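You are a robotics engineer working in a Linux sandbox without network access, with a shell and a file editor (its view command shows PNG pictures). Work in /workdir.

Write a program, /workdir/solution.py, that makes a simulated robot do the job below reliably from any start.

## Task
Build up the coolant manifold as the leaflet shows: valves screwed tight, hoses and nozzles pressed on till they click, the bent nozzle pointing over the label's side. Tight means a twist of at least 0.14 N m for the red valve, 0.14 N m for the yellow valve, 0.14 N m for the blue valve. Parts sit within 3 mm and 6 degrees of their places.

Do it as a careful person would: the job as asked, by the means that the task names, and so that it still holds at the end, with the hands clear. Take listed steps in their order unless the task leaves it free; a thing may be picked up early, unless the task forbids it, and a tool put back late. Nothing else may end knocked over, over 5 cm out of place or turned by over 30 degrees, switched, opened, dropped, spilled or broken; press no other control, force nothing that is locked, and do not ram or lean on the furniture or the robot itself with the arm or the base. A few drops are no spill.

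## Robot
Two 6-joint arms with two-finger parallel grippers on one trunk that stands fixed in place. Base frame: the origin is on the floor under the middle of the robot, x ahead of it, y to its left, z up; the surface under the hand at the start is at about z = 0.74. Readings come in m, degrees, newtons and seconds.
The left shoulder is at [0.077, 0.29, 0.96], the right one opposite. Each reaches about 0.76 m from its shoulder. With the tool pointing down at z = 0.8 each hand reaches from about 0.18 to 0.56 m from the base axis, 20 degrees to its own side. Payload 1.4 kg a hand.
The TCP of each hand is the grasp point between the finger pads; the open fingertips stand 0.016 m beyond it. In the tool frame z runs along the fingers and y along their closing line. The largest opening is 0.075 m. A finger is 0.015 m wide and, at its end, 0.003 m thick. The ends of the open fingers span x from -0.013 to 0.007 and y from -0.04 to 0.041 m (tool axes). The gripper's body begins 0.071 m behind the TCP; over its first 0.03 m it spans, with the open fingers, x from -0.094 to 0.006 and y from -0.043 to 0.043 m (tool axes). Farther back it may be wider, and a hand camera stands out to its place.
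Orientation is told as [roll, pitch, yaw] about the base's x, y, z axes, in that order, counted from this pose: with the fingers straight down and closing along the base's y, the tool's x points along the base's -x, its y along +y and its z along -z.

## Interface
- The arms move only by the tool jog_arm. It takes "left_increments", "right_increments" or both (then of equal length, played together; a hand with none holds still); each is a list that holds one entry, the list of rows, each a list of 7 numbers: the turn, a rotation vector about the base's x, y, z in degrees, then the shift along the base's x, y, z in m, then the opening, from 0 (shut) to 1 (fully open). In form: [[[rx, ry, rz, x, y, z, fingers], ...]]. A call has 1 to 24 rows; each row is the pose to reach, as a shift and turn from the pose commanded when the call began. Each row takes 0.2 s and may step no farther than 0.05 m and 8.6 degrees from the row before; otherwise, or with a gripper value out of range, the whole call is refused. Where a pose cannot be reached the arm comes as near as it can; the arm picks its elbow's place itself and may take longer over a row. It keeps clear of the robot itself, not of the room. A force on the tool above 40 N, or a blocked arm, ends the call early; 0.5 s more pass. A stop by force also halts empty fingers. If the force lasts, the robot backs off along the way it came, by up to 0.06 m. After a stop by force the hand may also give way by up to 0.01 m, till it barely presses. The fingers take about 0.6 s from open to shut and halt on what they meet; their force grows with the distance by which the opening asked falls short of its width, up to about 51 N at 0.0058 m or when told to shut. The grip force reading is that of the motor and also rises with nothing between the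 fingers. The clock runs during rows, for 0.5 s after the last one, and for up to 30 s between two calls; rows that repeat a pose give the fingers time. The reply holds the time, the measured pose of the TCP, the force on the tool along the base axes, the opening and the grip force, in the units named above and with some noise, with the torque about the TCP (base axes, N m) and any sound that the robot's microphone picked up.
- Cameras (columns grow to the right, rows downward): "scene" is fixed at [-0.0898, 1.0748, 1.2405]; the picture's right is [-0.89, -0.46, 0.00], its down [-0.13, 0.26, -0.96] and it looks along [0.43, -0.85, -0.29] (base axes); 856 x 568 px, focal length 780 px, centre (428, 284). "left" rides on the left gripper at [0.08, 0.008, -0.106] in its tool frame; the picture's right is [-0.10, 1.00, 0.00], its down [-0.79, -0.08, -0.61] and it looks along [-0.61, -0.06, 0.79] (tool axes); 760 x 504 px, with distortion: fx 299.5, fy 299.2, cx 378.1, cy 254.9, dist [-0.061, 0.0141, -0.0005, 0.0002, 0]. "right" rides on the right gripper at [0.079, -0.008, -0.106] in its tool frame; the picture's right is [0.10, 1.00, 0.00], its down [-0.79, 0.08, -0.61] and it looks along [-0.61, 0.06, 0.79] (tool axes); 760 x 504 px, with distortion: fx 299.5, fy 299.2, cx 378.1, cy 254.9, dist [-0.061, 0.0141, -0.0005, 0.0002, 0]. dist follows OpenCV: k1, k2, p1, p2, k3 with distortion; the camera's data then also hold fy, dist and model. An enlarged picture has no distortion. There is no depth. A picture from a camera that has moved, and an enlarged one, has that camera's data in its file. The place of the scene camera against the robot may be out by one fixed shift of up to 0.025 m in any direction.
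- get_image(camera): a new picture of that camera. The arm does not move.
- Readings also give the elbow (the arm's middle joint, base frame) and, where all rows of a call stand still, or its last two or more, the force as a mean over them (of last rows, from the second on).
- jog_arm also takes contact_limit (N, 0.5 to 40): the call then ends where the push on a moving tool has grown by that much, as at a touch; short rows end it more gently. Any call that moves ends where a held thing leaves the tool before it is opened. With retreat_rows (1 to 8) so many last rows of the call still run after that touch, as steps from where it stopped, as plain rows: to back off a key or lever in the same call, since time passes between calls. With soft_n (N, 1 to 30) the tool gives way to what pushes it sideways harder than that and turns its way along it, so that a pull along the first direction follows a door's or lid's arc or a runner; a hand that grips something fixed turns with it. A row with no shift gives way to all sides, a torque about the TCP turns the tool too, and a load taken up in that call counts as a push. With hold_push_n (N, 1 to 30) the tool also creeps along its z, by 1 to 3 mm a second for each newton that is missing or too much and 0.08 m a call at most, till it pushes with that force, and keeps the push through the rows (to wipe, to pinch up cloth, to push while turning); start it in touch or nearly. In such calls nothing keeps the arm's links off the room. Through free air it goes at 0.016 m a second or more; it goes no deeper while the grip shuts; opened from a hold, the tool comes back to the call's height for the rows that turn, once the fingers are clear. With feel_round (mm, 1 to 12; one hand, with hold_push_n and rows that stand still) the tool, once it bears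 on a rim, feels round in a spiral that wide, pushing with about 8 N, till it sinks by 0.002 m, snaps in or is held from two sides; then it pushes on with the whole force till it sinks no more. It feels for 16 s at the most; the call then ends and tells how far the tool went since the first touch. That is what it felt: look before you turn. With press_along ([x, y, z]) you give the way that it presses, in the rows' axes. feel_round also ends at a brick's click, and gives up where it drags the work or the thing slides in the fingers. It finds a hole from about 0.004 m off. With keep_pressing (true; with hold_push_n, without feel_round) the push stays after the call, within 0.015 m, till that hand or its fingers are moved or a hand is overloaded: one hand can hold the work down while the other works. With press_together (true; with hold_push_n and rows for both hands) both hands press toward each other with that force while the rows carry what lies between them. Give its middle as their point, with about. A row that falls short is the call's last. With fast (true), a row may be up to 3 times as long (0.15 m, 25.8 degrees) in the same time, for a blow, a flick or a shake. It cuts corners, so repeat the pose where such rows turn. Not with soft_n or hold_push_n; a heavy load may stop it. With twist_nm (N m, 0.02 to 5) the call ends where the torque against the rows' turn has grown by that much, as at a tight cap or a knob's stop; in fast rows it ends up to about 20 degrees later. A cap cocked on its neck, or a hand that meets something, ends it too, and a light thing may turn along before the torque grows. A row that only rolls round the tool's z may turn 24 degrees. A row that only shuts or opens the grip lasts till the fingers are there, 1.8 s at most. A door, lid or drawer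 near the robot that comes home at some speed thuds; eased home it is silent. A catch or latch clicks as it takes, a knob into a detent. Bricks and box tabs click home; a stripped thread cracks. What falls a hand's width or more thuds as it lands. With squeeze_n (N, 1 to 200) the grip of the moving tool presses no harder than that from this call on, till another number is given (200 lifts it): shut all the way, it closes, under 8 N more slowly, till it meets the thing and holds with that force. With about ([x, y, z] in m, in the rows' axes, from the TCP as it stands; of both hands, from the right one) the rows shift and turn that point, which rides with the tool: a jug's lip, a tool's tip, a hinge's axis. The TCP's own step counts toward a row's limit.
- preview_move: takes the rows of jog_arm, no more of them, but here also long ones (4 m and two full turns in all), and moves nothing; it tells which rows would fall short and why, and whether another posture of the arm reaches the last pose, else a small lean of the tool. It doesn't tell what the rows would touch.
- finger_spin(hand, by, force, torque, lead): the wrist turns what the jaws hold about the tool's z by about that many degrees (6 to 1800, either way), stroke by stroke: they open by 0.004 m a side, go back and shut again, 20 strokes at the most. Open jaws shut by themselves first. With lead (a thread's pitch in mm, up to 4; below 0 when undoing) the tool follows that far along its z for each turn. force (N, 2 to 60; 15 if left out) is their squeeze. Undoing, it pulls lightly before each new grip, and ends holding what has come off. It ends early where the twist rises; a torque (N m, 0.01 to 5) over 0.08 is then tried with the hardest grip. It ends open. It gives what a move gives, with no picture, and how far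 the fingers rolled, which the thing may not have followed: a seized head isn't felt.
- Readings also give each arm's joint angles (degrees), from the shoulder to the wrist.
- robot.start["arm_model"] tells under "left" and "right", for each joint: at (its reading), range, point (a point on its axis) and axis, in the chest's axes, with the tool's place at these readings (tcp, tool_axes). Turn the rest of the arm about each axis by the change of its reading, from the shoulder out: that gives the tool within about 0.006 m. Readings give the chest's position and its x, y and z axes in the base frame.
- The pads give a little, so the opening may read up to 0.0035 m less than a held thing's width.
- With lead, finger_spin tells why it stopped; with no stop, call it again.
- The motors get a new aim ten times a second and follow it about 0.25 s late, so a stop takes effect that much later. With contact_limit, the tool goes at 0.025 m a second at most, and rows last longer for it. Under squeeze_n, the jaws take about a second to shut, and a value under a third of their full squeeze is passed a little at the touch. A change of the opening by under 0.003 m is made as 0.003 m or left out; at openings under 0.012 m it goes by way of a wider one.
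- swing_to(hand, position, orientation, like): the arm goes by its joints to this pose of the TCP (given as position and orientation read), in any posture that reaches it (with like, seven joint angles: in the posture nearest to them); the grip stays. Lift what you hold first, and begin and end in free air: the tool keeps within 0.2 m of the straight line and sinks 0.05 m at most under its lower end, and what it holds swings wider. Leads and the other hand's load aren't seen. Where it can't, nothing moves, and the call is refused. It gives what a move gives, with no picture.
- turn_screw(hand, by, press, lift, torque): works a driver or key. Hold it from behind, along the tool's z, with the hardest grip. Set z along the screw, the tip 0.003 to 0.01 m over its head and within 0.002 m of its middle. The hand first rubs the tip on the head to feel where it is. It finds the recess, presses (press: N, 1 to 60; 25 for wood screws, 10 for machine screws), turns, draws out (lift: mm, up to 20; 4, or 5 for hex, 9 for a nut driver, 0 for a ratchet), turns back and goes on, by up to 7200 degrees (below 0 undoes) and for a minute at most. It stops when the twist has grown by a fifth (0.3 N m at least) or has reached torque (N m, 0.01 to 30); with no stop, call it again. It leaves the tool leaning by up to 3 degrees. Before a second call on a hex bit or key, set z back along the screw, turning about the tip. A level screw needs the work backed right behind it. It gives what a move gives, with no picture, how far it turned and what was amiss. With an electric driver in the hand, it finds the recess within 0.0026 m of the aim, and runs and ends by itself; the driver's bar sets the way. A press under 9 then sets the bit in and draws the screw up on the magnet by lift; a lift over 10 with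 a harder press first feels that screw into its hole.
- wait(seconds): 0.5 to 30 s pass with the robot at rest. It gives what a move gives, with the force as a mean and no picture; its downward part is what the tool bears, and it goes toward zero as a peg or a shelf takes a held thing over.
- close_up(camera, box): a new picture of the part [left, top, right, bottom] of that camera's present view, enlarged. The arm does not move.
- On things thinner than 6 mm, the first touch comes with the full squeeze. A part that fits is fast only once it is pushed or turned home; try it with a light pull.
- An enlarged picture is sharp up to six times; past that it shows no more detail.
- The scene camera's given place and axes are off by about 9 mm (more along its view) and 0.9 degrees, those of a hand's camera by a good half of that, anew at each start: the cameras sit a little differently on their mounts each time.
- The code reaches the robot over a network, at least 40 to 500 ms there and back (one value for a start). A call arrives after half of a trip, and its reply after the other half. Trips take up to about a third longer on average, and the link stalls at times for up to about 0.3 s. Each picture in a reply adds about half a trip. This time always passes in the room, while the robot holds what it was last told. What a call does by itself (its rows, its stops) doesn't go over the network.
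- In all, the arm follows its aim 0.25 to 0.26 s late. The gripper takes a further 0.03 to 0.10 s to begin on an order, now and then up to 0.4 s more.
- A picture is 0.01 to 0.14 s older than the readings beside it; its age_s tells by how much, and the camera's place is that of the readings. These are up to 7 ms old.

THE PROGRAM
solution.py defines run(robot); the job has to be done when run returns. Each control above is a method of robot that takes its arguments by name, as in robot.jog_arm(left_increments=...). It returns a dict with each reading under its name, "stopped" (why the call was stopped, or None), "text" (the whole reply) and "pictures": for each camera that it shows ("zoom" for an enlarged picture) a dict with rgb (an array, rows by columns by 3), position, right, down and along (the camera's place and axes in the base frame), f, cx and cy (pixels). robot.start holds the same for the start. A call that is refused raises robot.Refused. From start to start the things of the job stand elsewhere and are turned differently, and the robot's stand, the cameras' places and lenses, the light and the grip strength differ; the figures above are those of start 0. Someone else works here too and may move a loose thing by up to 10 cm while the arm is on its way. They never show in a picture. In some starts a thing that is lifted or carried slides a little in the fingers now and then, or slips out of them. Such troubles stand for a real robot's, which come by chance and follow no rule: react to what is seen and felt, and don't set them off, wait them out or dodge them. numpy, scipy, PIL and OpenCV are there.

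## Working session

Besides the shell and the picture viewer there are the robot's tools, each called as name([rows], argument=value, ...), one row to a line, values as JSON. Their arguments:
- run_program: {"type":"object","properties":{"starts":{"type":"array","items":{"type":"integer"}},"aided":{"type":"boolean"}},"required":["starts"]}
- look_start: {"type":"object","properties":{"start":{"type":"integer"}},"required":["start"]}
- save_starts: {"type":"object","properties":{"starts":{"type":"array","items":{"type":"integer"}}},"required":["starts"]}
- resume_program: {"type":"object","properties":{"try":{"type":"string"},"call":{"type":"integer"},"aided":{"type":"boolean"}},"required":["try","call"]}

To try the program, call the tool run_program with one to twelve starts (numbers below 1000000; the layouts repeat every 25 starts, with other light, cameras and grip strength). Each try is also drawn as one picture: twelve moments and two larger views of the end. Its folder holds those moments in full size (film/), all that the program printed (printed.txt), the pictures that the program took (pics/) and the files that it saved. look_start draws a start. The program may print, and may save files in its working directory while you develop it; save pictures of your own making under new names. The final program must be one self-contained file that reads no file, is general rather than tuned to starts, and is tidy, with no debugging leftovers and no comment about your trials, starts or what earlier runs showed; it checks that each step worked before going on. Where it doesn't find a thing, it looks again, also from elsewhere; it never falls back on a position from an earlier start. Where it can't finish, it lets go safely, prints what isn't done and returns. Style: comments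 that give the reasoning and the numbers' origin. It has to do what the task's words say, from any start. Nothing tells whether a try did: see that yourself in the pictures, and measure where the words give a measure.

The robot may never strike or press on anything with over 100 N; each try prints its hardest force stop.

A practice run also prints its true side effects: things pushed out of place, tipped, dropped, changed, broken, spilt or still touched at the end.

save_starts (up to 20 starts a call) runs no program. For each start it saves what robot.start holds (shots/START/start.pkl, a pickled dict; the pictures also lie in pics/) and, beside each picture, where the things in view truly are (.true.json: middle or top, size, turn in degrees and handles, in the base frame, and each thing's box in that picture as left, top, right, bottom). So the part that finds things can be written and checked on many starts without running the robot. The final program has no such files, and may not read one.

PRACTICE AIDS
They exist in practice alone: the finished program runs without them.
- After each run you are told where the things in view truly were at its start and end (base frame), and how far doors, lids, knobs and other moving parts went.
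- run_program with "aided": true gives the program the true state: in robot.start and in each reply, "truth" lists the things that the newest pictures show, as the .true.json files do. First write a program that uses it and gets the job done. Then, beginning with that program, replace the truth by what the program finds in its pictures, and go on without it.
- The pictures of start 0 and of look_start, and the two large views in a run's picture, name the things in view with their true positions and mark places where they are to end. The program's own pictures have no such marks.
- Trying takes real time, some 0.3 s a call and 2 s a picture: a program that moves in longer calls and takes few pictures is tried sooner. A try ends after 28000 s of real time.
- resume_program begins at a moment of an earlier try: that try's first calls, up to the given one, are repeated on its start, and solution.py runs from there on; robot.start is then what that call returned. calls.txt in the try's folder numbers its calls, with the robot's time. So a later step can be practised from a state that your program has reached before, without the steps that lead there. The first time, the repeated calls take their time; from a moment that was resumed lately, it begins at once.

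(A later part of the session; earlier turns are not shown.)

```bash
cd /workdir; ls runs | tail -5; cat runs/024_start2/out.txt | head -150; ls runs/024_start2
```

```text
023_start2
023_start3
023_start5
023_start7
024_start2
[74 150s] gauge [0.52 0.84] [ 2.2  6.3  1.3  0.7  0.2 -0.7]
[74 150s] turning 50.0 20.0 -95.0
[74 150s] 15.576486409651359
[77 154s] gauge [0.66 0.92] [ 1.1 19.8  3.7  0.6  0.1 -0.2]
[77 154s] HEIGHT 5.07
[77 154s] checkpoint s0
[80 161s] grip 0.0213 9.4 [-0.7   2.2   0.3  -0.07  0.06 -0.01]
[81 163s]    -18 [ 2.   -1.3  -0.4  -0.04  0.12  0.04] [ -7.82 -10.52 -19.02  -3.06   1.36   1.73] None []
[82 166s]    -57 [-1.1   1.7  -1.1  -0.27  0.18  0.03] [-12.8   -8.33 -14.73  -1.33   1.31   1.24] None []
[83 168s]    -95 [-1.2   0.9   0.8   0.01  0.34  0.07] [-13.31  -7.59 -13.32   0.36   2.41  -0.45] None []
[86 175s] gauge [0.62 0.84] [-2.9 10.5  2.7  0.7  0.1 -0.5]
[86 175s] HEIGHT 4.57
[86 175s] checkpoint s1
[89 182s] grip 0.0211 14.2 [ 0.8   0.   -0.7  -0.01  0.11 -0.03]
[90 185s]    -18 [ 1.7   0.3  -1.8  -0.25  0.03  0.08] [ -6.35  -2.51 -10.04   1.37   0.25   1.7 ] None []
[91 187s]    -57 [-0.2   2.2  -0.2  -0.25  0.17  0.06] [-4.38  4.99 -9.95  2.4   0.98  1.05] None []
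[92 190s]    -95 [-3.5   1.2  -0.5   0.01  0.16  0.07] [ -5.11   3.74 -15.55   3.22   1.81   0.42] None []
[95 196s] gauge [0.54 0.87] [-2.6 10.7  1.9  0.7  0.1 -0.5]
[95 196s] HEIGHT 4.04
[95 196s] checkpoint s2
[98 203s] grip 0.0211 16.0 [-2.1   2.6   0.8  -0.1  -0.07 -0.08]
[99 206s]    -18 [ 1.    0.4   1.5  -0.28  0.1   0.08] [-0.28  1.19 -1.16  0.46  0.83 -0.06] None []
[100 208s]    -57 [-3.4   1.8   1.1  -0.15  0.08  0.07] [ 3.51  8.74 -1.05  1.58  1.02 -0.64] None []
[101 210s]    -95 [-1.6  -0.2  -1.3   0.01  0.3   0.1 ] [ -4.66  -1.98 -10.12   2.26   0.62  -0.68] None []
[104 217s] gauge [0.6  0.84] [-2.1 16.7  2.3  1.4  0.4 -0.4]
[104 217s] HEIGHT 3.65
[104 217s] checkpoint s3
[106 222s] grip 0.0211 15.1 [ 0.8   0.9   1.5  -0.02  0.15 -0.  ]
[107 225s]    -18 [ 1.1  -0.1   0.2  -0.22  0.12  0.09] [-1.78 -2.82 -1.52 -0.21  0.05  0.85] None []
[108 228s]    -57 [ 0.    1.3  -0.4  -0.17  0.34  0.03] [-3.3   2.24 -0.92  0.52  0.41  0.62] None []
[109 230s]    -95 [-1.7   1.    0.1   0.04  0.32  0.08] [-6.29  0.95 -9.42  1.12  0.79  0.72] None []
[112 237s] gauge [0.56 0.87] [-2.5  7.3  1.2  0.5  0.1 -0.6]
[112 237s] HEIGHT 3.07
[112 237s] checkpoint s4
[115 243s] grip 0.0211 15.5 [-1.5   2.4   0.   -0.13 -0.04 -0.09]
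[116 246s]    -18 [ 1.4   0.    0.2  -0.28  0.14  0.1 ] [ 2.72  0.38  7.57 -1.85  0.14 -0.71] None []
[117 248s]    -57 [-1.3   2.5   2.2  -0.13  0.2   0.08] [ 0.81  7.99  4.95 -1.12  0.09 -0.77] None []
[118 251s]    -95 [-2.5   2.1   1.2   0.05  0.13  0.06] [ 3.07 -2.23 -4.13 -0.81  0.98 -0.59] None []
[121 257s] gauge [0.59 0.85] [-2.9 17.9  1.9  1.4  0.4 -0.5]
[121 257s] HEIGHT 2.59
[121 257s] checkpoint s5
[123 263s] grip 0.0213 13.5 [-1.3   3.7   1.1  -0.23 -0.01 -0.03]
[124 265s]    -18 [ 0.4   0.2   0.2  -0.27  0.08  0.09] [-3.12  1.92  2.68 -0.98  0.2   0.15] None []
[125 268s]    -57 [-1.3   3.3   1.5  -0.16  0.16  0.05] [-1.15  4.13  3.36  0.08  0.36  0.1 ] None []
[126 270s]    -95 [-2.6   1.6  -0.2   0.    0.19  0.08] [-5.22 -3.89 -2.32  0.49  0.63  0.27] None []
[129 277s] gauge [0.62 0.87] [-4.7 19.   2.2  1.6  0.3 -0.6]
[129 277s] HEIGHT 1.98
[129 277s] checkpoint s6
[132 284s] grip 0.0213 15.3 [-0.8   2.1   0.9  -0.13 -0.01 -0.02]
[133 286s]    -18 [ 1.5   1.9   0.6  -0.31  0.12  0.07] [-1.66 -6.99  3.27 -1.21  0.23 -0.25] None []
[134 289s]    -57 [-2.    1.9   1.2  -0.12  0.14  0.08] [ 1.25 -1.37  5.09  0.2   0.62 -0.62] None []
[135 291s]    -95 [-2.3   1.8   0.9   0.01  0.25  0.09] [-5.35 -5.97 -3.85  0.74  0.8  -0.4 ] None []
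[138 298s] gauge [0.61 0.82] [-4.3 22.6  1.5  1.2  0.4 -0.4]
[138 298s] HEIGHT 1.56
[138 298s] checkpoint s7
[139 302s] grip 0.0213 14.3 [ 0.4   0.1   1.   -0.02  0.09  0.02]
[140 304s]    -18 [ 0.6  -0.5   1.   -0.25  0.07  0.05] [-4.09  1.58  2.39  0.51  0.35 -0.36] None []
[141 306s]    -57 [-2.1   3.2   1.4  -0.14  0.13  0.08] [ 0.7   7.37  4.55  1.54  0.05 -0.41] None []
[142 309s]    -95 [-2.8   2.    0.6  -0.02  0.16  0.09] [-0.18  0.86 -6.59  1.9   0.36 -0.19] None []
[145 315s] gauge [0.63 0.83] [-3.9 16.8  0.9  1.2  0.3 -0.5]
[145 315s] HEIGHT 1.08
[145 315s] checkpoint s8
[146 319s] grip 0.0213 13.8 [-0.8   1.4   0.7  -0.03  0.05  0.01]
[147 322s]    -18 [ 0.1   0.5   1.3  -0.32  0.07  0.08] [-5.44 -5.54  3.44  0.11 -0.53  0.22] None []
[148 324s]    -57 [-2.5   2.5   1.2  -0.1   0.    0.04] [1.23 3.26 4.69 0.98 0.25 0.38] None []
[149 327s]    -95 [-3.    2.5   1.3  -0.01  0.11  0.07] [ 6.47 -3.25 -3.66  0.98  0.87  0.31] None []
[152 333s] gauge [0.62 0.83] [-4.2 17.4  0.5  1.5  0.4 -0.6]
[152 333s] HEIGHT 0.5
[152 333s] checkpoint s9
[153 337s] grip 0.0211 15.4 [-1.1   1.1   0.6  -0.04  0.01 -0.06]
[154 340s]    -18 [ 0.3   0.2   1.6  -0.27  0.08  0.1 ] [ 0.64 -3.35  1.78 -0.4  -0.01  0.57] None []
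[155 342s]    -57 [-1.5   2.4   1.1  -0.2   0.05  0.22] [-2.99 -3.68 -6.52  0.51  0.26  0.82] None []
[156 345s]    -95 [-1.4   0.1  -1.1  -0.04  0.17  0.14] [  0.66 -10.25   5.62  -1.23   1.53   2.77] None []
[159 351s] gauge [0.61 0.84] [-2.4 19.   0.3  1.4  0.5 -0.4]
[159 351s] HEIGHT 0.06
[159 351s] checkpoint s10
[161 357s] grip 0.0213 13.5 [-1.7   3.4   0.3  -0.17  0.02 -0.03]
[162 359s]    -18 [-1.2   0.9   2.6  -0.24 -0.06  0.2 ] [-14.86   1.    -2.71   0.82   0.92  -1.29] None []
[163 362s]    -57 [-0.8   1.4  -0.3  -0.23  0.03  0.25] [-3.7  -9.42  0.35 -1.17  1.34  1.91] None []
[164 364s]    -95 [-1.9  -0.8  -1.5   0.01  0.09  0.13] [ -2.   -17.88  23.81  -3.89   1.42   5.42] None []
[167 371s] gauge [0.58 0.86] [-0.5 18.2  0.1  1.5  0.6 -0. ]
[167 371s] HEIGHT 0.03
[167 371s] checkpoint s11
[168 374s] grip 0.0211 15.2 [ 1.1   0.4   0.5  -0.02  0.18 -0.08]
[169 377s]    -18 [ 0.4   0.4   1.4  -0.15  0.08  0.22] [-6.6  -3.67 -1.41 -0.3   1.22  0.54] None []
[170 379s]    -57 [-2.1   1.8   1.1  -0.22 -0.05  0.3 ] [ -3.67 -12.4   -4.18  -0.97   1.45   1.84] None []
[171 382s]    -95 [-2.6   0.1   0.1  -0.02  0.09  0.16] [ -2.39 -19.49  25.95  -4.06   1.5    5.32] None []
calls.txt
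ck_s0.pkl
ck_s1.pkl
ck_s10.pkl
ck_s11.pkl
ck_s2.pkl
ck_s3.pkl
ck_s4.pkl
ck_s5.pkl
ck_s6.pkl
ck_s7.pkl
ck_s8.pkl
ck_s9.pkl
d074_gauge.pkl
d077_gauge.pkl
d086_gauge.pkl
d095_gauge.pkl
d104_gauge.pkl
d112_gauge.pkl
d121_gauge.pkl
d129_gauge.pkl
d138_gauge.pkl
d145_gauge.pkl
d152_gauge.pkl
d159_gauge.pkl
d167_gauge.pkl
film
film.png
out.txt
pics
printed.txt
replies.txt
solution.py
v074_gauge.jpg
v077_gauge.jpg
v086_gauge.jpg
v095_gauge.jpg
v104_gauge.jpg
v112_gauge.jpg
v121_gauge.jpg
v129_gauge.jpg
v138_gauge.jpg
v145_gauge.jpg
v152_gauge.jpg
v159_gauge.jpg
v167_gauge.jpg
```

```bash
cd /workdir/dev; wc -l *.py; cat kin.py core.py
```

```text
    77 arm0.py
   121 calib.py
    26 colstat.py
   258 core.py
    47 dbg.py
    14 e1.py
    20 e10.py
    31 e11.py
    19 e2.py
    20 e3.py
    20 e4.py
    39 e5.py
    11 e6.py
    25 e7.py
     9 e8.py
    19 e9.py
    19 errfit.py
    37 errfit2.py
    59 errfit3.py
    29 exp_base.py
   117 hands.py
   105 job.py
    85 kin.py
    12 lay.py
    61 manfit.py
     8 mk.py
    25 mock.py
    20 mont.py
    24 off.py
   181 parts.py
   137 plan.py
    23 rect.py
    73 shapefit.py
    47 shapes.py
    26 top.py
   224 vis.py
   153 world.py
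    28 x1.py
    25 x2.py
    32 x3.py
    30 x4.py
  2336 total
import numpy as np, cv2, pickle, time, itertools
from scipy.spatial.transform import Rotation

UP = np.array([0.0, 0.0, 1.0])
TABLE = 0.74
SIDE = {'left': 1.0, 'right': -1.0}
DOWN = np.diag([-1.0, 1.0, -1.0])

def unit(v):
    v = np.asarray(v, float)
    return v / np.linalg.norm(v, axis=-1, keepdims=True)

def rot(vector_deg):
    return Rotation.from_rotvec(vector_deg, degrees=True).as_matrix()

def rotvec(R):
    return Rotation.from_matrix(R).as_rotvec(degrees=True)

def pose(R=None, p=None):
    R = np.eye(3) if R is None else np.asarray(R)
    p = np.zeros(3) if p is None else np.asarray(p)
    T = np.zeros(np.broadcast_shapes(R.shape[:-2], p.shape[:-1]) + (4, 4))
    T[..., :3, :3], T[..., :3, 3], T[..., 3, 3] = R, p, 1.0
    return T

inv = np.linalg.inv

def apply(T, P):
    return np.asarray(P) @ np.swapaxes(T[..., :3, :3], -1, -2) + (T[..., None, :3, 3] if T.ndim > 2 else T[:3, 3])

def shifted(T, d):
    T = T.copy(); T[..., :3, 3] += d
    return T

UPPER, FORE, FORE_BEND, WRIST = 0.264, 0.2522, 13.76, 0.074
WRIST_IN_TOOL = np.array([-0.044, 0.0, -0.1663])
LIMITS = np.array([[-148, 148], [-88, 118], [13.76, 175], [-88, 81], [-88, 88], [-118, 118]], float)

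def fk(hand, q):
    q = np.asarray(q, float)
    a = np.radians(q)
    zero = np.zeros(q.shape[:-1])
    er = np.stack([np.cos(a[..., 0]), np.sin(a[..., 0]), zero], -1)
    et = np.cross(UP, er)
    def ray(t): return np.sin(t)[..., None] * er + np.cos(t)[..., None] * UP
    pitch = a[..., 1] + a[..., 2] + a[..., 3]
    shoulder = np.array([0.06, 0.3 * SIDE[hand], 0.96]) + 0.02 * er
    elbow = shoulder + UPPER * ray(a[..., 1])
    wrist = elbow + FORE * ray(a[..., 1] + a[..., 2] - np.radians(FORE_BEND))
    R = np.stack([ray(pitch + np.pi / 2), et, ray(pitch)], -1)
    R = R @ Rotation.from_euler('XZ', a[..., 4:6].reshape(-1, 2)).as_matrix().reshape(R.shape)
    return pose(R, wrist + WRIST * ray(pitch) - R @ WRIST_IN_TOOL), elbow, wrist

def ik(hand, T):
    R = T[..., :3, :3]
    w = T[..., :3, 3] + R @ WRIST_IN_TOOL - [0.06, 0.3 * SIDE[hand], 0.96]
    q1 = np.arctan2(w[..., 1], w[..., 0])
    er = np.stack([np.cos(q1), np.sin(q1), 0 * q1], -1)
    z = R[..., :, 2]
    q5 = np.arcsin(np.clip(-(z * np.cross(UP, er)).sum(-1), -1, 1))
    pitch = np.arctan2((z * er).sum(-1), z[..., 2]) % (2 * np.pi)
    n5 = np.cos(pitch)[..., None] * er - np.sin(pitch)[..., None] * UP
    q6 = np.arctan2(-(R[..., :, 1] * n5).sum(-1), (R[..., :, 0] * n5).sum(-1))
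    r = np.hypot(w[..., 0], w[..., 1]) - 0.02 - WRIST * np.sin(pitch)
    h = w[..., 2] - WRIST * np.cos(pitch)
    span = np.hypot(r, h)
    bend = np.arccos(np.clip((span ** 2 - UPPER ** 2 - FORE ** 2) / (2 * UPPER * FORE), -1, 1))
    q2 = np.arctan2(r, h) - np.arctan2(FORE * np.sin(bend), UPPER + FORE * np.cos(bend))
    q3 = bend + np.radians(FORE_BEND)
    q = np.degrees(np.stack([q1, q2, q3, pitch - q2 - q3, q5, q6], -1))
    room = np.minimum(q - LIMITS[:, 0], LIMITS[:, 1] - q)
    room[..., 2] = np.minimum(LIMITS[2, 1] - q[..., 2], (UPPER + FORE - span) * 500)
    return q, room.min(-1)

def read_pose(reply, hand):
    R = Rotation.from_euler('xyz', reply[hand + '_orientation'], degrees=True).as_matrix() @ DOWN
    return pose(R, reply[hand + '_position'])

def read_joints(reply, hand):
    a = np.array(reply[hand + '_joint angles'], float)
    s = -SIDE[hand]
    return np.array([s * a[0], a[1], a[3], a[4], s * (a[5] - 90), s * a[6]])

def tool_pose(p, heading=0.0, lean=0.0, side=0.0):
    return pose(rot([0, 0, heading]) @ rot([side, 0, 0]) @ rot([0, -lean, 0]) @ DOWN, p)
from shapes import *
import itertools
#BEGIN
BAND = np.array([0.37, 0.42, 0.45, 1.15, 1.15, 0.9])
DRAG = np.array([0, 0.15, 0.125, 0, 0, 0])
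BIAS = np.array([0, -0.025, -0.035, 0, -0.15, 0])
STIFFNESS = np.radians([80, 80, 80, 10, 10, 10])
SUBSETS = np.array(list(itertools.product((0, 1), repeat=6)), float)
PARK = np.array([35.0, 0.0, 100.0, 70.0, 0.0, 0.0])
APEX = np.array([0.0047, 0.0025, 0.016])


def rows_between(T0, poses):
    return np.concatenate([rotvec(poses[:, :3, :3] @ T0[:3, :3].T), poses[:, :3, 3] - T0[:3, 3]], 1)


def subdivide(hand, qs, step, turn):
    out = [qs[0]]
    for a, b in zip(qs[:-1], qs[1:]):
        n = 1
        while True:
            Q = a + np.linspace(0, 1, n + 1)[:, None] * (b - a)
            P = fk(hand, Q)[0]
            over = max(np.linalg.norm(np.diff(P[:, :3, 3], axis=0), axis=1).max() / step,
                       np.linalg.norm(rotvec(P[1:, :3, :3] @ np.swapaxes(P[:-1, :3, :3], 1, 2)), axis=1).max() / turn)
            if over < 1:
                break
            n = max(n + 1, int(n * over))
        out += list(Q[1:])
    return np.array(out)


def between(T0, T1, step=0.01, turn=3.0):
    """Poses along the straight way from T0 to T1, without T0."""
    spin, shift = rotvec(T1[:3, :3] @ T0[:3, :3].T), T1[:3, 3] - T0[:3, 3]
    n = int(np.ceil(max(1, np.linalg.norm(shift) / step, np.linalg.norm(spin) / turn)))
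    k = np.arange(1, n + 1)[:, None] / n
    return pose(rot(spin * k) @ T0[:3, :3], T0[:3, 3] + shift * k)


def camera_pose(data):
    u, _, v = np.linalg.svd(np.array([data['right'], data['down'], data['along']]).T)
    return pose(u @ v, data['position'])


class View(Picture):
    """A picture of a hand's camera, with the arm's state when it was taken."""

    def __init__(self, arm, data):
        super().__init__(data, arm.cast)
        self.arm, self.gap, self.way = arm, arm.gap, arm.way
        self.read = ik(arm.hand, camera_pose(data) @ inv(arm.read_mount))[0]

    @property
    def tool(self):
        return true_tool(self.arm.hand, true_joints(self.read, self.way, self.arm.errors), self.arm.errors)

    @property
    def camera(self):
        return self.tool @ self.arm.mount

    @property
    def hidden(self):
        return silhouette(self, gripper(self.gap, 2.0 if self.arm.tips is not None else 5.0), inv(self.arm.mount))

    def onto(self, uv, z):
        """Where the rays through these pixels meet the level z."""
        C = self.camera
        d = self.ray(uv) @ C[:3, :3].T
        return C[:3, 3] + d * ((z - C[2, 3]) / np.minimum(d[..., 2], -0.02))[..., None]


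ERROR_SPREAD = np.array([1.2, 1.2, 1.2, 4, 2, 3] + [0.6] * 3 + [4, 4, 6] + [18, 4, 8])
MASSES = (0.6, 1.0, 0.4, 0.9)
SAG = np.array([0, 0.06, 0.04, 0.2, 0.16, 0])
SLACK = np.array([0, 0, 0, 0.09, 0.13, 0])
PLAY = 0.09


def jacobian(q):
    """Axes and places of the six joints, and the places of the four links' weights."""
    T, elbow, wrist = fk('left', q)
    a = np.radians(q)
    out = np.stack([np.cos(a[..., 0]), np.sin(a[..., 0]), 0 * a[..., 0]], -1)
    across, pitch = np.cross(UP, out), a[..., 1:4].sum(-1, keepdims=True)
    shoulder = np.array([0.06, 0.3, 0.96]) + 0.02 * out
    hand, centre = (T[..., :3, 3] + T[..., :3, :3] @ p for p in (WRIST_IN_TOOL, [-0.035, 0, -0.1]))
    axes = np.stack([UP + 0 * out, across, across, across, np.cos(pitch) * out - np.sin(pitch) * UP, T[..., :3, 2]], -2)
    places = np.stack([shoulder - 0.02 * out, shoulder, elbow, wrist, hand, hand], -2) - T[..., None, :3, 3]
    weights = np.stack([(shoulder + elbow) / 2, (elbow + wrist) / 2, (wrist + hand) / 2, centre], -2) - T[..., None, :3, 3]
    return axes, places, weights


def gravity(q):
    """The torque (N m) of the links' weight about each joint."""
    axes, places, weights = jacobian(q)
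    arms = np.cross(weights[..., None, :, :] - places[..., None, :], -UP)
    carried = np.arange(4) >= np.array([0, 0, 1, 2, 3, 3])[:, None]
    return 9.81 * (np.einsum('...jkc,...jc->...jk', arms, axes) * carried * MASSES).sum(-1)


def true_joints(read, way, errors):
    load = gravity(read)
    return read + errors[:6] + SAG * (load - [0, 4, 3, 0.5, 0, 0]) + SLACK * np.tanh(load / 0.1) - PLAY * way


def true_tool(hand, q, errors):
    return shifted(fk(hand, q)[0], errors[12:] / 1000)


def true_mount(read_mount, errors):
    return read_mount @ pose(rot(errors[6:9]), errors[9:12] / 1000)


class Arm:
    def __init__(self, robot, hand, latest):
        self.robot, self.hand, self.latest = robot, hand, latest
        first = robot.start['pictures'][hand]
        self.read_mount = inv(read_pose(robot.start, hand)) @ camera_pose(first)
        self.cast = colour_cast(first['rgb'])
        self.lens = Picture(first, self.cast)
        self.errors, self.tips = np.zeros(15), None
        self.opening, self.command = 1.0, self.read
        self.band, self.bias = BAND.copy(), np.zeros(6)

    def call(self, name, **arguments):
        reply = getattr(self.robot, name)(**arguments)
        self.latest.update(reply)
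        return reply

    @property
    def read(self):
        return ik(self.hand, read_pose(self.latest, self.hand))[0]

    @property
    def q(self):
        return true_joints(self.read, self.way, self.errors)

    def friction(self, q):
        """The middle and the half width of the band within which the command moves without moving the joint."""
        load = gravity(q)
        return self.bias + BIAS * load, self.band + DRAG * np.abs(load)

    @property
    def way(self):
        read = self.read
        middle, band = self.friction(read)
        return np.clip((self.command - read - middle) / band, -1, 1)

    @property
    def tool(self):
        return self.fk(self.q)

    def fk(self, q):
        return true_tool(self.hand, q, self.errors)

    def ik(self, T):
        q, margin = ik(self.hand, shifted(T, -self.errors[12:] / 1000))
        read = q - self.errors[:6]
        return q, np.minimum(margin, np.minimum(read - LIMITS[:, 0], LIMITS[:, 1] - read).min(-1))

    @property
    def mount(self):
        return true_mount(self.read_mount, self.errors)

    @property
    def gap(self):
        return self.latest[self.hand + '_finger_gap']

    @property
    def force(self):
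        return np.array(self.latest[self.hand + '_force'])

    def anchor(self, q):
        """Swing to a pose given outright. Rows count from the last command, so from now on that is known exactly."""
        T = fk(self.hand, q)[0]
        angles = Rotation.from_matrix(T[:3, :3] @ DOWN).as_euler('xyz', degrees=True)
        reply = self.call('swing_to', hand=self.hand, position=T[:3, 3].tolist(), orientation=angles.tolist())
        self.command = self.read if reply['stopped'] else np.array(q, float)

    def play(self, commands, step=0.045, turn=8.2, hold=0, **options):
        """Send a path of joint commands as rows."""
        path = subdivide(self.hand, [self.command] + list(commands), step, turn)
        path = np.concatenate([path] + [path[-1:]] * hold)
        poses = fk(self.hand, path)[0]
        for k in range(0, len(poses) - 1, 24):
            rows = [[*map(float, row), float(self.opening)] for row in rows_between(poses[k], poses[k + 1:k + 25])]
            reply = self.call('jog_arm', **{self.hand + '_increments': [rows]}, **options)
            self.command = self.read if reply['stopped'] else path[k + len(rows)]
            if reply['stopped']:
                break
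        return reply

    def follow(self, qs, **options):
        """Take the true joints through these angles; each command leads by the friction that it has to overcome."""
        start, read, way = self.q, self.read, self.way
        at, lag, commands = start, self.command - read, []
        for q in qs:
            moves = np.abs(q - at) > 0.03
            wanted = np.where(moves, np.sign(q - at), way)
            middle, band = self.friction(q)
            anew = moves & ((wanted * way < 0.6) | (np.abs(q - start) > 3) | (np.abs(lag - middle) > 2 * band))
            lag, at, way = np.where(anew, middle + wanted * band, lag), np.where(moves, q, at), wanted
            commands.append(at - (true_joints(at - self.errors[:6], way, self.errors) - at + self.errors[:6]) + lag)
        reply = self.play(commands, **options)
        miss = self.command - self.read - middle - way * band
        if not reply['stopped'] and options.get('hold') and np.abs(miss).max() < 1.2:
            miss *= moves & (np.abs(at - start) > 1)
            self.bias, self.band = self.bias + 0.15 * miss, np.clip(self.band + 0.15 * way * miss, 0.4 * BAND, 1.8 * BAND)
        return reply

    def line(self, T, step=0.02, turn=5.0, **options):
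        return self.follow(self.ik(between(self.tool, T, step, turn))[0], **options)

    def nearest(self, T, point=np.zeros(3), give=0.05):
        """Joint angles that bring this point of the tool to where T has it. A joint that has to turn back lands
        0.22 degrees off, one that goes on 0.07, so joints stay still where a small turn of the tool does as well
        (a turn counts as the way it makes at a lever of give)."""
        q, tool = self.q, self.tool
        axes, places, _ = jacobian(q)
        J = np.radians(np.c_[np.cross(axes, tool[:3, :3] @ point - places), give * axes]).T
        exact = self.ik(T)[0] - q
        moves = (np.linalg.pinv(J * SUBSETS[:, None]) @ (J @ exact)) * SUBSETS
        scatter = np.where(np.sign(moves) * self.way > 0.6, 0.07, 0.22) * SUBSETS
        cost = (((moves - exact) @ J.T) ** 2).sum(1) + scatter ** 2 @ (J ** 2).sum(0)
        return q + moves[cost.argmin()]

    def miss(self, T, point=np.zeros(3)):
        return apply(self.tool, point) - apply(T, point)

    def settle(self, T, point=np.zeros(3), tolerance=0.0008, tries=4, **options):
        """Go the short way to T, and on till the readings agree."""
        for _ in range(tries):
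            q = self.nearest(T, point)
            turned = np.linalg.norm(departure(T, self.tool)[:3])
            if np.linalg.norm(self.miss(T, point)) < tolerance and turned < 0.03 or np.abs(q - self.q).max() < 0.03:
                break
            steps = 1 + int(np.linalg.norm(self.miss(T, point)) / 0.012)
            if self.follow(np.linspace(self.q, q, steps + 1)[1:], hold=2, **options)['stopped']:
                return False
        return True

    def grip(self, gap, rows=1, **options):
        self.opening = min(1.0, gap / 0.075)
        return self.play([self.command] * rows, **options)

    def look(self, points=None, border=0.01):
        """The whole picture, or an enlargement of the part of it that holds these points."""
        if points is None:
            return View(self, self.robot.get_image(camera=self.hand)['pictures'][self.hand])
        P = apply(inv(self.tool @ self.mount), points)
        depth = np.maximum(P[:, 2:], 0.02)
        uv, room = P[:, :2] / depth * self.lens.f + self.lens.centre, border / depth * self.lens.f
        low, high = (uv - room).min(0), (uv + room).max(0)
        half = self.lens.size / 2 * np.clip(((high - low) / self.lens.size).max(), 1 / 6, 1)
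        middle = np.clip((low + high) / 2, half, self.lens.size - half)
        box = [int(v) for v in np.r_[middle - half, middle + half]]
        return View(self, self.robot.close_up(camera=self.hand, box=box)['pictures']['zoom'])
```

```bash
cd /workdir/dev; cat shapes.py vis.py
```

```text
from vis import *
#BEGIN
COLOURS = ('red', 'yellow', 'blue')
PORT_SPACING, RING_RADIUS, BLOCK_TOP, RING_TOP = 75.0, 15.8, 28.0, 39.7
PORTS = {colour: np.array([0, k * PORT_SPACING, RING_TOP]) / 1000 for colour, k in zip(COLOURS, (1, 0, -1))}
RINGS = [(lathe([(BLOCK_TOP, RING_RADIUS), (RING_TOP - 1, RING_RADIUS), (RING_TOP, RING_RADIUS - 1)])
          + port * [1, 1, 0], colour) for colour, port in PORTS.items()]


def ball(top):
    return lathe([(top - 12, 5), (top - 9.5, 6.5), (top - 7, 7), (top - 5, 7), (top - 2.5, 6.2), (top - 1, 5.27), (top, 3.9)])


def valve(colour):
    return [(lathe([(0, 4.9), (2.5, 4.9)]), 'brass'), (lathe([(2.5, 5.7), (9, 5.7)]), None),
            (lathe([(9, 13), (10, 13.9), (22, 13.9), (23, 13)]), 'brass'),
            (lathe([(23, 11), (47, 11), (49, 9)]), colour), (lathe([(31.3, 12.4), (38.5, 12.4)]), colour),
            (ball(61), colour)]


def hose(links):
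    body = [(lathe([(0, 10.2), (0.7, 11), (12, 11), (16.3, 6.4)]), 'grey')]
    body += [(lathe([(z, 10.4), (z + 1, 11), (z + 7.8, 11), (z + 15.8, 6.7)]), 'grey') for z in 16 * np.arange(1, links + 1)]
    return body + [(ball(27.5 + 16 * links), 'grey')]


def nozzle(colour):
    body = [lathe([(0, 10.3), (0.7, 11), (12.1, 11)]), lathe([(12.1, 10.55), (15, 10.55), (21, 6.9)])]
    if colour == 'red':
        body += [lathe([(21, 6.9), (45, 2.9)])]
    elif colour == 'yellow':
        body += [np.vstack([block([-3, 3], [-5, 5], [20]), block([-3, 3], [-16, 16], [40]), block([-2.5, 2.5], [-15.6, 15.6], [43])])]
    else:
        body += [lathe([(21, 6.9), (35.4, 6.9), (38, 3.8)]),
                 apply(pose(rot([0, -90, 0]), [0, 0, 0.0295]), lathe([(3, 5.57), (21.7, 3.33)]))]
    return [(points, colour) for points in body]


def finger(side, gap, grow=0.0):
    """One finger in the tool frame: a triangular plate, flat inside, thickening toward its root."""
    inner = gap * 500 - grow
    return np.vstack([block([x0 - grow, 6 + grow], [side * inner, side * (inner + thick + 2 * grow)], [z])
                      for x0, thick, z in ((-6, 3, 16 + grow), (-94, 30, -71))])


def gripper(gap, grow=0.0):
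    return [(finger(side, gap, grow), None) for side in (-1, 1)] + [(block([-94, 8], [-50, 50], [-100, -66]), None)]
from kin import *
#BEGIN
def ramp(x, zero, one):
    return np.clip((x - zero) / (one - zero), 0.0, 1.0)


def chroma(rgb):
    logs = np.log(rgb + 4.0)
    return logs[..., 0] - logs[..., 1], logs[..., 2] - logs[..., 1]


def likeness(rgb, colour, cast):
    u, v = chroma(rgb)
    u, v = u - cast[0], v - cast[1]
    hue, strength = np.degrees(np.arctan2(v, u)), np.hypot(u, v)
    green = -(0.86 * u + 0.51 * v)
    if colour == 'red':
        return ramp(hue, -40, -28) * ramp(hue, 30, 15) * ramp(strength, 0.2, 0.5)
    if colour == 'yellow':
        return ramp(hue, -115, -100) * ramp(hue, -58, -68) * ramp(strength, 0.35, 0.7)
    if colour == 'brass':
        return ramp(hue, -115, -100) * ramp(hue, -40, -52) * ramp(strength, 0.35, 0.7)
    if colour == 'blue':
        return ramp(hue, 85, 105) * ramp(hue, 170, 150) * ramp(strength, 0.15, 0.35)
    if colour == 'wood':
        return ramp(hue, -76, -68) * ramp(hue, -28, -38) * ramp(strength, 0.15, 0.3) * ramp(strength, 1.3, 1.0)
    if colour == 'bench':
        return ramp(green, 0.09, 0.16) * ramp(np.abs(0.51 * u - 0.86 * v), 0.22, 0.12)
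    if colour == 'grey':
        return ramp(green, 0.18, 0.10) * ramp(strength, 0.28, 0.16)
    return np.ones_like(u)


def colour_cast(rgb):
    smooth = cv2.blur(rgb.astype(np.float32), (3, 3))[::2, ::2]
    u, v = chroma(smooth)
    green = (u < -0.08) & (u > -0.45) & (v < -0.03) & (v > -0.4) & (smooth[..., 1] > 70)
    return np.array([np.median(u[green]) + 0.2, np.median(v[green]) + 0.12])


class Picture:
    def __init__(self, data, cast):
        self.rgb = data['rgb'].astype(np.float32)
        self.smooth = cv2.GaussianBlur(self.rgb, (0, 0), 0.7)
        self.size = np.array(self.rgb.shape[1::-1])
        self.f = np.array([data['f'], data.get('fy', data['f'])])
        self.centre = np.array([data['cx'], data['cy']]) - 0.5
        self.dist = data.get('dist')
        self.cast = cast
        self.maps = {}

    def project(self, P):
        xy = P[..., :2] / np.maximum(P[..., 2:], 0.005)
        if self.dist is not None:
            k1, k2, p1, p2, _ = self.dist
            x, y = xy[..., 0], xy[..., 1]
            r2 = np.minimum(x * x + y * y, 3.0)
            s = 1 + k1 * r2 + k2 * r2 * r2
            xy = np.stack([x * s + 2 * p1 * x * y + p2 * (r2 + 2 * x * x),
                           y * s + 2 * p2 * x * y + p1 * (r2 + 2 * y * y)], -1)
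        return xy * self.f + self.centre

    def ray(self, uv):
        uv = np.asarray(uv, float)
        xy = (uv - self.centre) / self.f
        for _ in range(6):
            P = np.concatenate([xy, np.ones_like(xy[..., :1])], -1)
            xy = xy + (uv - self.project(P)) / self.f
        return P

    def inside(self, uv, border=0):
        return ((uv >= border) & (uv <= self.size - 1 - border)).all(-1)

    def map(self, colour):
        if colour not in self.maps:
            self.maps[colour] = likeness(self.smooth, colour, self.cast).astype(np.float32)
        return self.maps[colour]


def sample(image, uv):
    uv = uv.astype(np.float32)
    return cv2.remap(image, uv[..., 0], uv[..., 1], cv2.INTER_LINEAR, borderMode=cv2.BORDER_REPLICATE)


def lathe(profile_mm, n=32):
    a = np.arange(n) * 2 * np.pi / n
    z, r = np.array(profile_mm, float).T / 1000
    r = r[:, None] * (1 + (1 - np.cos(np.pi / n)) * 2 / 3)
    return np.stack(np.broadcast_arrays(r * np.cos(a), r * np.sin(a), z[:, None]), -1).reshape(-1, 3)


def block(x, y, z):
    return np.array([[a, b, c] for a in x for b in y for c in z], float) / 1000


def placed(body, T):
    return [(apply(T, points), colour) for points, colour in body]


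def draw(mask, uv, value=1):
    hull = cv2.convexHull(np.clip(uv, -4000, 4000).astype(np.float32))
    cv2.fillConvexPoly(mask, np.round(hull * 8).astype(np.int32), value, shift=3)


def silhouette(picture, body, X):
    mask = np.zeros(picture.rgb.shape[:2], np.uint8)
    for points, _ in body:
        P = apply(X, points)
        P = P[P[:, 2] > 0.01]
        if len(P) > 3:
            draw(mask, picture.project(P))
    return mask


def outline(picture, body, X, hidden=None, count=260):
    rims = []
    mask = silhouette(picture, [piece for piece in body if piece[1] != 'metal'], X)
    for points, colour in body:
        P = apply(X, points)
        if colour is None or P[:, 2].min() < 0.02:
            continue
        order = cv2.convexHull((P[:, :2] / P[:, 2:]).astype(np.float32), returnPoints=False).ravel()
        ring = points[np.append(order, order[0])]
        run = np.append(0, np.cumsum(np.linalg.norm(np.diff(picture.project(apply(X, ring)), axis=0), axis=1)))
        rims.append((ring, run, colour))
    spacing = max(2.0, min(8.0, sum(run[-1] for _, run, _ in rims) / count))
    found = [np.zeros((0, 3)), np.zeros((0, 2)), np.zeros(0, 'U6')]
    for ring, run, colour in rims:
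        at = np.arange(0.5 * spacing, run[-1], spacing)[:, None] + [0, -1, 1]
        P = np.stack([np.interp(at, run, ring[:, k], period=run[-1]) for k in range(3)], -1)
        uv = picture.project(apply(X, P.reshape(-1, 3))).reshape(-1, 3, 2)
        along = unit(uv[:, 2] - uv[:, 1] + 1e-9)
        normal = np.stack([along[:, 1], -along[:, 0]], -1)
        keep = picture.inside(uv[:, 0], 4)
        x, y = np.clip(np.round(uv[:, 0] + 2.2 * normal), 0, picture.size - 1).astype(int).T
        keep &= mask[y, x] == 0
        if hidden is not None:
            keep &= hidden[y, x] == 0
        found = [np.concatenate(pair) for pair in zip(found, (P[keep, 0], normal[keep], np.full(keep.sum(), colour, 'U6')))]
    return found


def find_edges(picture, uv, normal, colours, reach, per_mm):
    deep = int(np.clip(2 * per_mm, 3, 20))
    steps = np.arange(-reach - deep - 1, reach + deep + 2)
    line = uv[:, None] + steps[:, None] * normal[:, None]
    along = normal[:, None, ::-1] * [1, -1]
    rgb = sum(sample(picture.smooth, line + k * along) for k in (-1, 0, 1)) / 3
    root = np.sqrt(rgb + 10)
    slope = np.linalg.norm(np.roll(root, -1, 1) - np.roll(root, 1, 1), axis=2)
    same = np.zeros(line.shape[:2])
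    for colour in set(colours):
        same[colours == colour] = likeness(rgb[colours == colour], colour, picture.cast)

    def at(values, offset):
        return values[:, deep + 1 + offset:][:, :2 * reach + 1]

    def most(values, offsets):
        return np.maximum.reduce([at(values, k) for k in offsets])

    before, here, after = at(slope, -1), at(slope, 0), at(slope, 1)
    sharp = np.maximum(here - np.minimum(at(slope, -3), at(slope, 3)), 0)
    coloured = (np.minimum(here / 1.2, 1 + here / 20) * (0.03 + most(same, (-3, -2)))
                * (1 - 0.93 * at(same, 3)))
    plain = (np.minimum(sharp / 0.5, 1 + sharp / 20) * (0.25 + 0.75 * most(same, range(-deep, -1)))
             * (1 - 0.5 * at(same, 3)))
    if deep > 5:
        plain *= 1 - 0.6 * ramp(most(slope, range(4, deep * 2 // 3 + 1)), 0.3, 0.7)
    score = np.where(np.isin(colours, ('grey', 'metal'))[:, None], plain, coloured)
    score *= (here >= before) & (here >= after) & (here > 0.2)
    offsets = np.arange(-reach, reach + 1)
    score *= np.exp(-0.75 * (offsets / reach) ** 2)
    best = score.argmax(1)
    rows = np.arange(len(best))
    a, b, c = before[rows, best], here[rows, best], after[rows, best]
    shift = offsets[best] + np.clip(0.5 * (a - c) / np.minimum(a - 2 * b + c, -1e-6), -0.5, 0.5)
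    return shift, np.minimum(score[rows, best] * 2.5, 1.0)


def nudge(X, step):
    return X @ pose(Rotation.from_rotvec(step[:3]).as_matrix(), step[3:])


def departure(X0, X):
    D = inv(X0) @ X
    return np.r_[Rotation.from_matrix(D[:3, :3]).as_rotvec(), D[:3, 3]]


def edge_terms(picture, body, X, hidden, reach):
    points, normal, colours = outline(picture, body, X, hidden)
    if not len(points):
        return np.zeros((0, 6)), np.zeros(0), np.zeros(0)
    uv = picture.project(apply(X, points))
    per_mm = picture.f[0] / np.median(apply(X, points)[:, 2]) / 1000
    shift, weight = find_edges(picture, uv, normal, colours, reach, per_mm)
    motions = [np.cross(axis, points) for axis in np.eye(3)] + list(np.eye(3))
    J = np.stack([((picture.project(apply(X, points + 1e-6 * m)) - uv) * normal).sum(1) / 1e-6 for m in motions], 1)
    return J, shift, weight


def fit(views, body, X, spread, reaches=(12, 8, 5, 3, 3, 3), X0=None):
    X0 = X if X0 is None else X0
    prior = inv(spread)
    for reach in reaches:
        J, shift, weight = (np.concatenate(t) for t in zip(*[edge_terms(p, body, X, h, reach) for p, h in views]))
        step, off = np.zeros(6), departure(X0, X)
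        for scale in (reach, reach / 2, max(reach / 4, 0.7), max(reach / 6, 0.6)):
            w = weight / (1 + ((shift - J @ step) / scale) ** 2) ** 2 / max(2.0, reach / 2) ** 2
            H = (J.T * w) @ J + prior
            step = np.linalg.solve(H, (J.T * w) @ shift - prior @ off)
        X = nudge(X, step)
    good = (np.abs(shift - J @ step) < 1.3) & (weight > 0.3)
    return X, inv(H), good.sum() / max(len(good), 20)
#END
def camera_pose(p):
    R=np.array([p['right'],p['down'],p['along']]).T; u,_,v=np.linalg.svd(R)
    return pose(u@v,p['position'])
def overlay(picture,body,X,hidden=None,img=None,reach=3):
    img=picture.rgb.astype('u1').copy() if img is None else img
    P,n,c=outline(picture,body,X,hidden)
    if not len(P): return img
    uv=picture.project(apply(X,P)); s,w=find_edges(picture,uv,n,c,reach,picture.f[0]/np.median(apply(X,P)[:,2])/1000)
    for a,b,ww in zip(uv,s,w): cv2.circle(img,tuple(np.round(a*8).astype(int)),10,(0,255,255) if abs(b)<1.3 and ww>.3 else (255,0,255),-1,shift=3)
    return img
```

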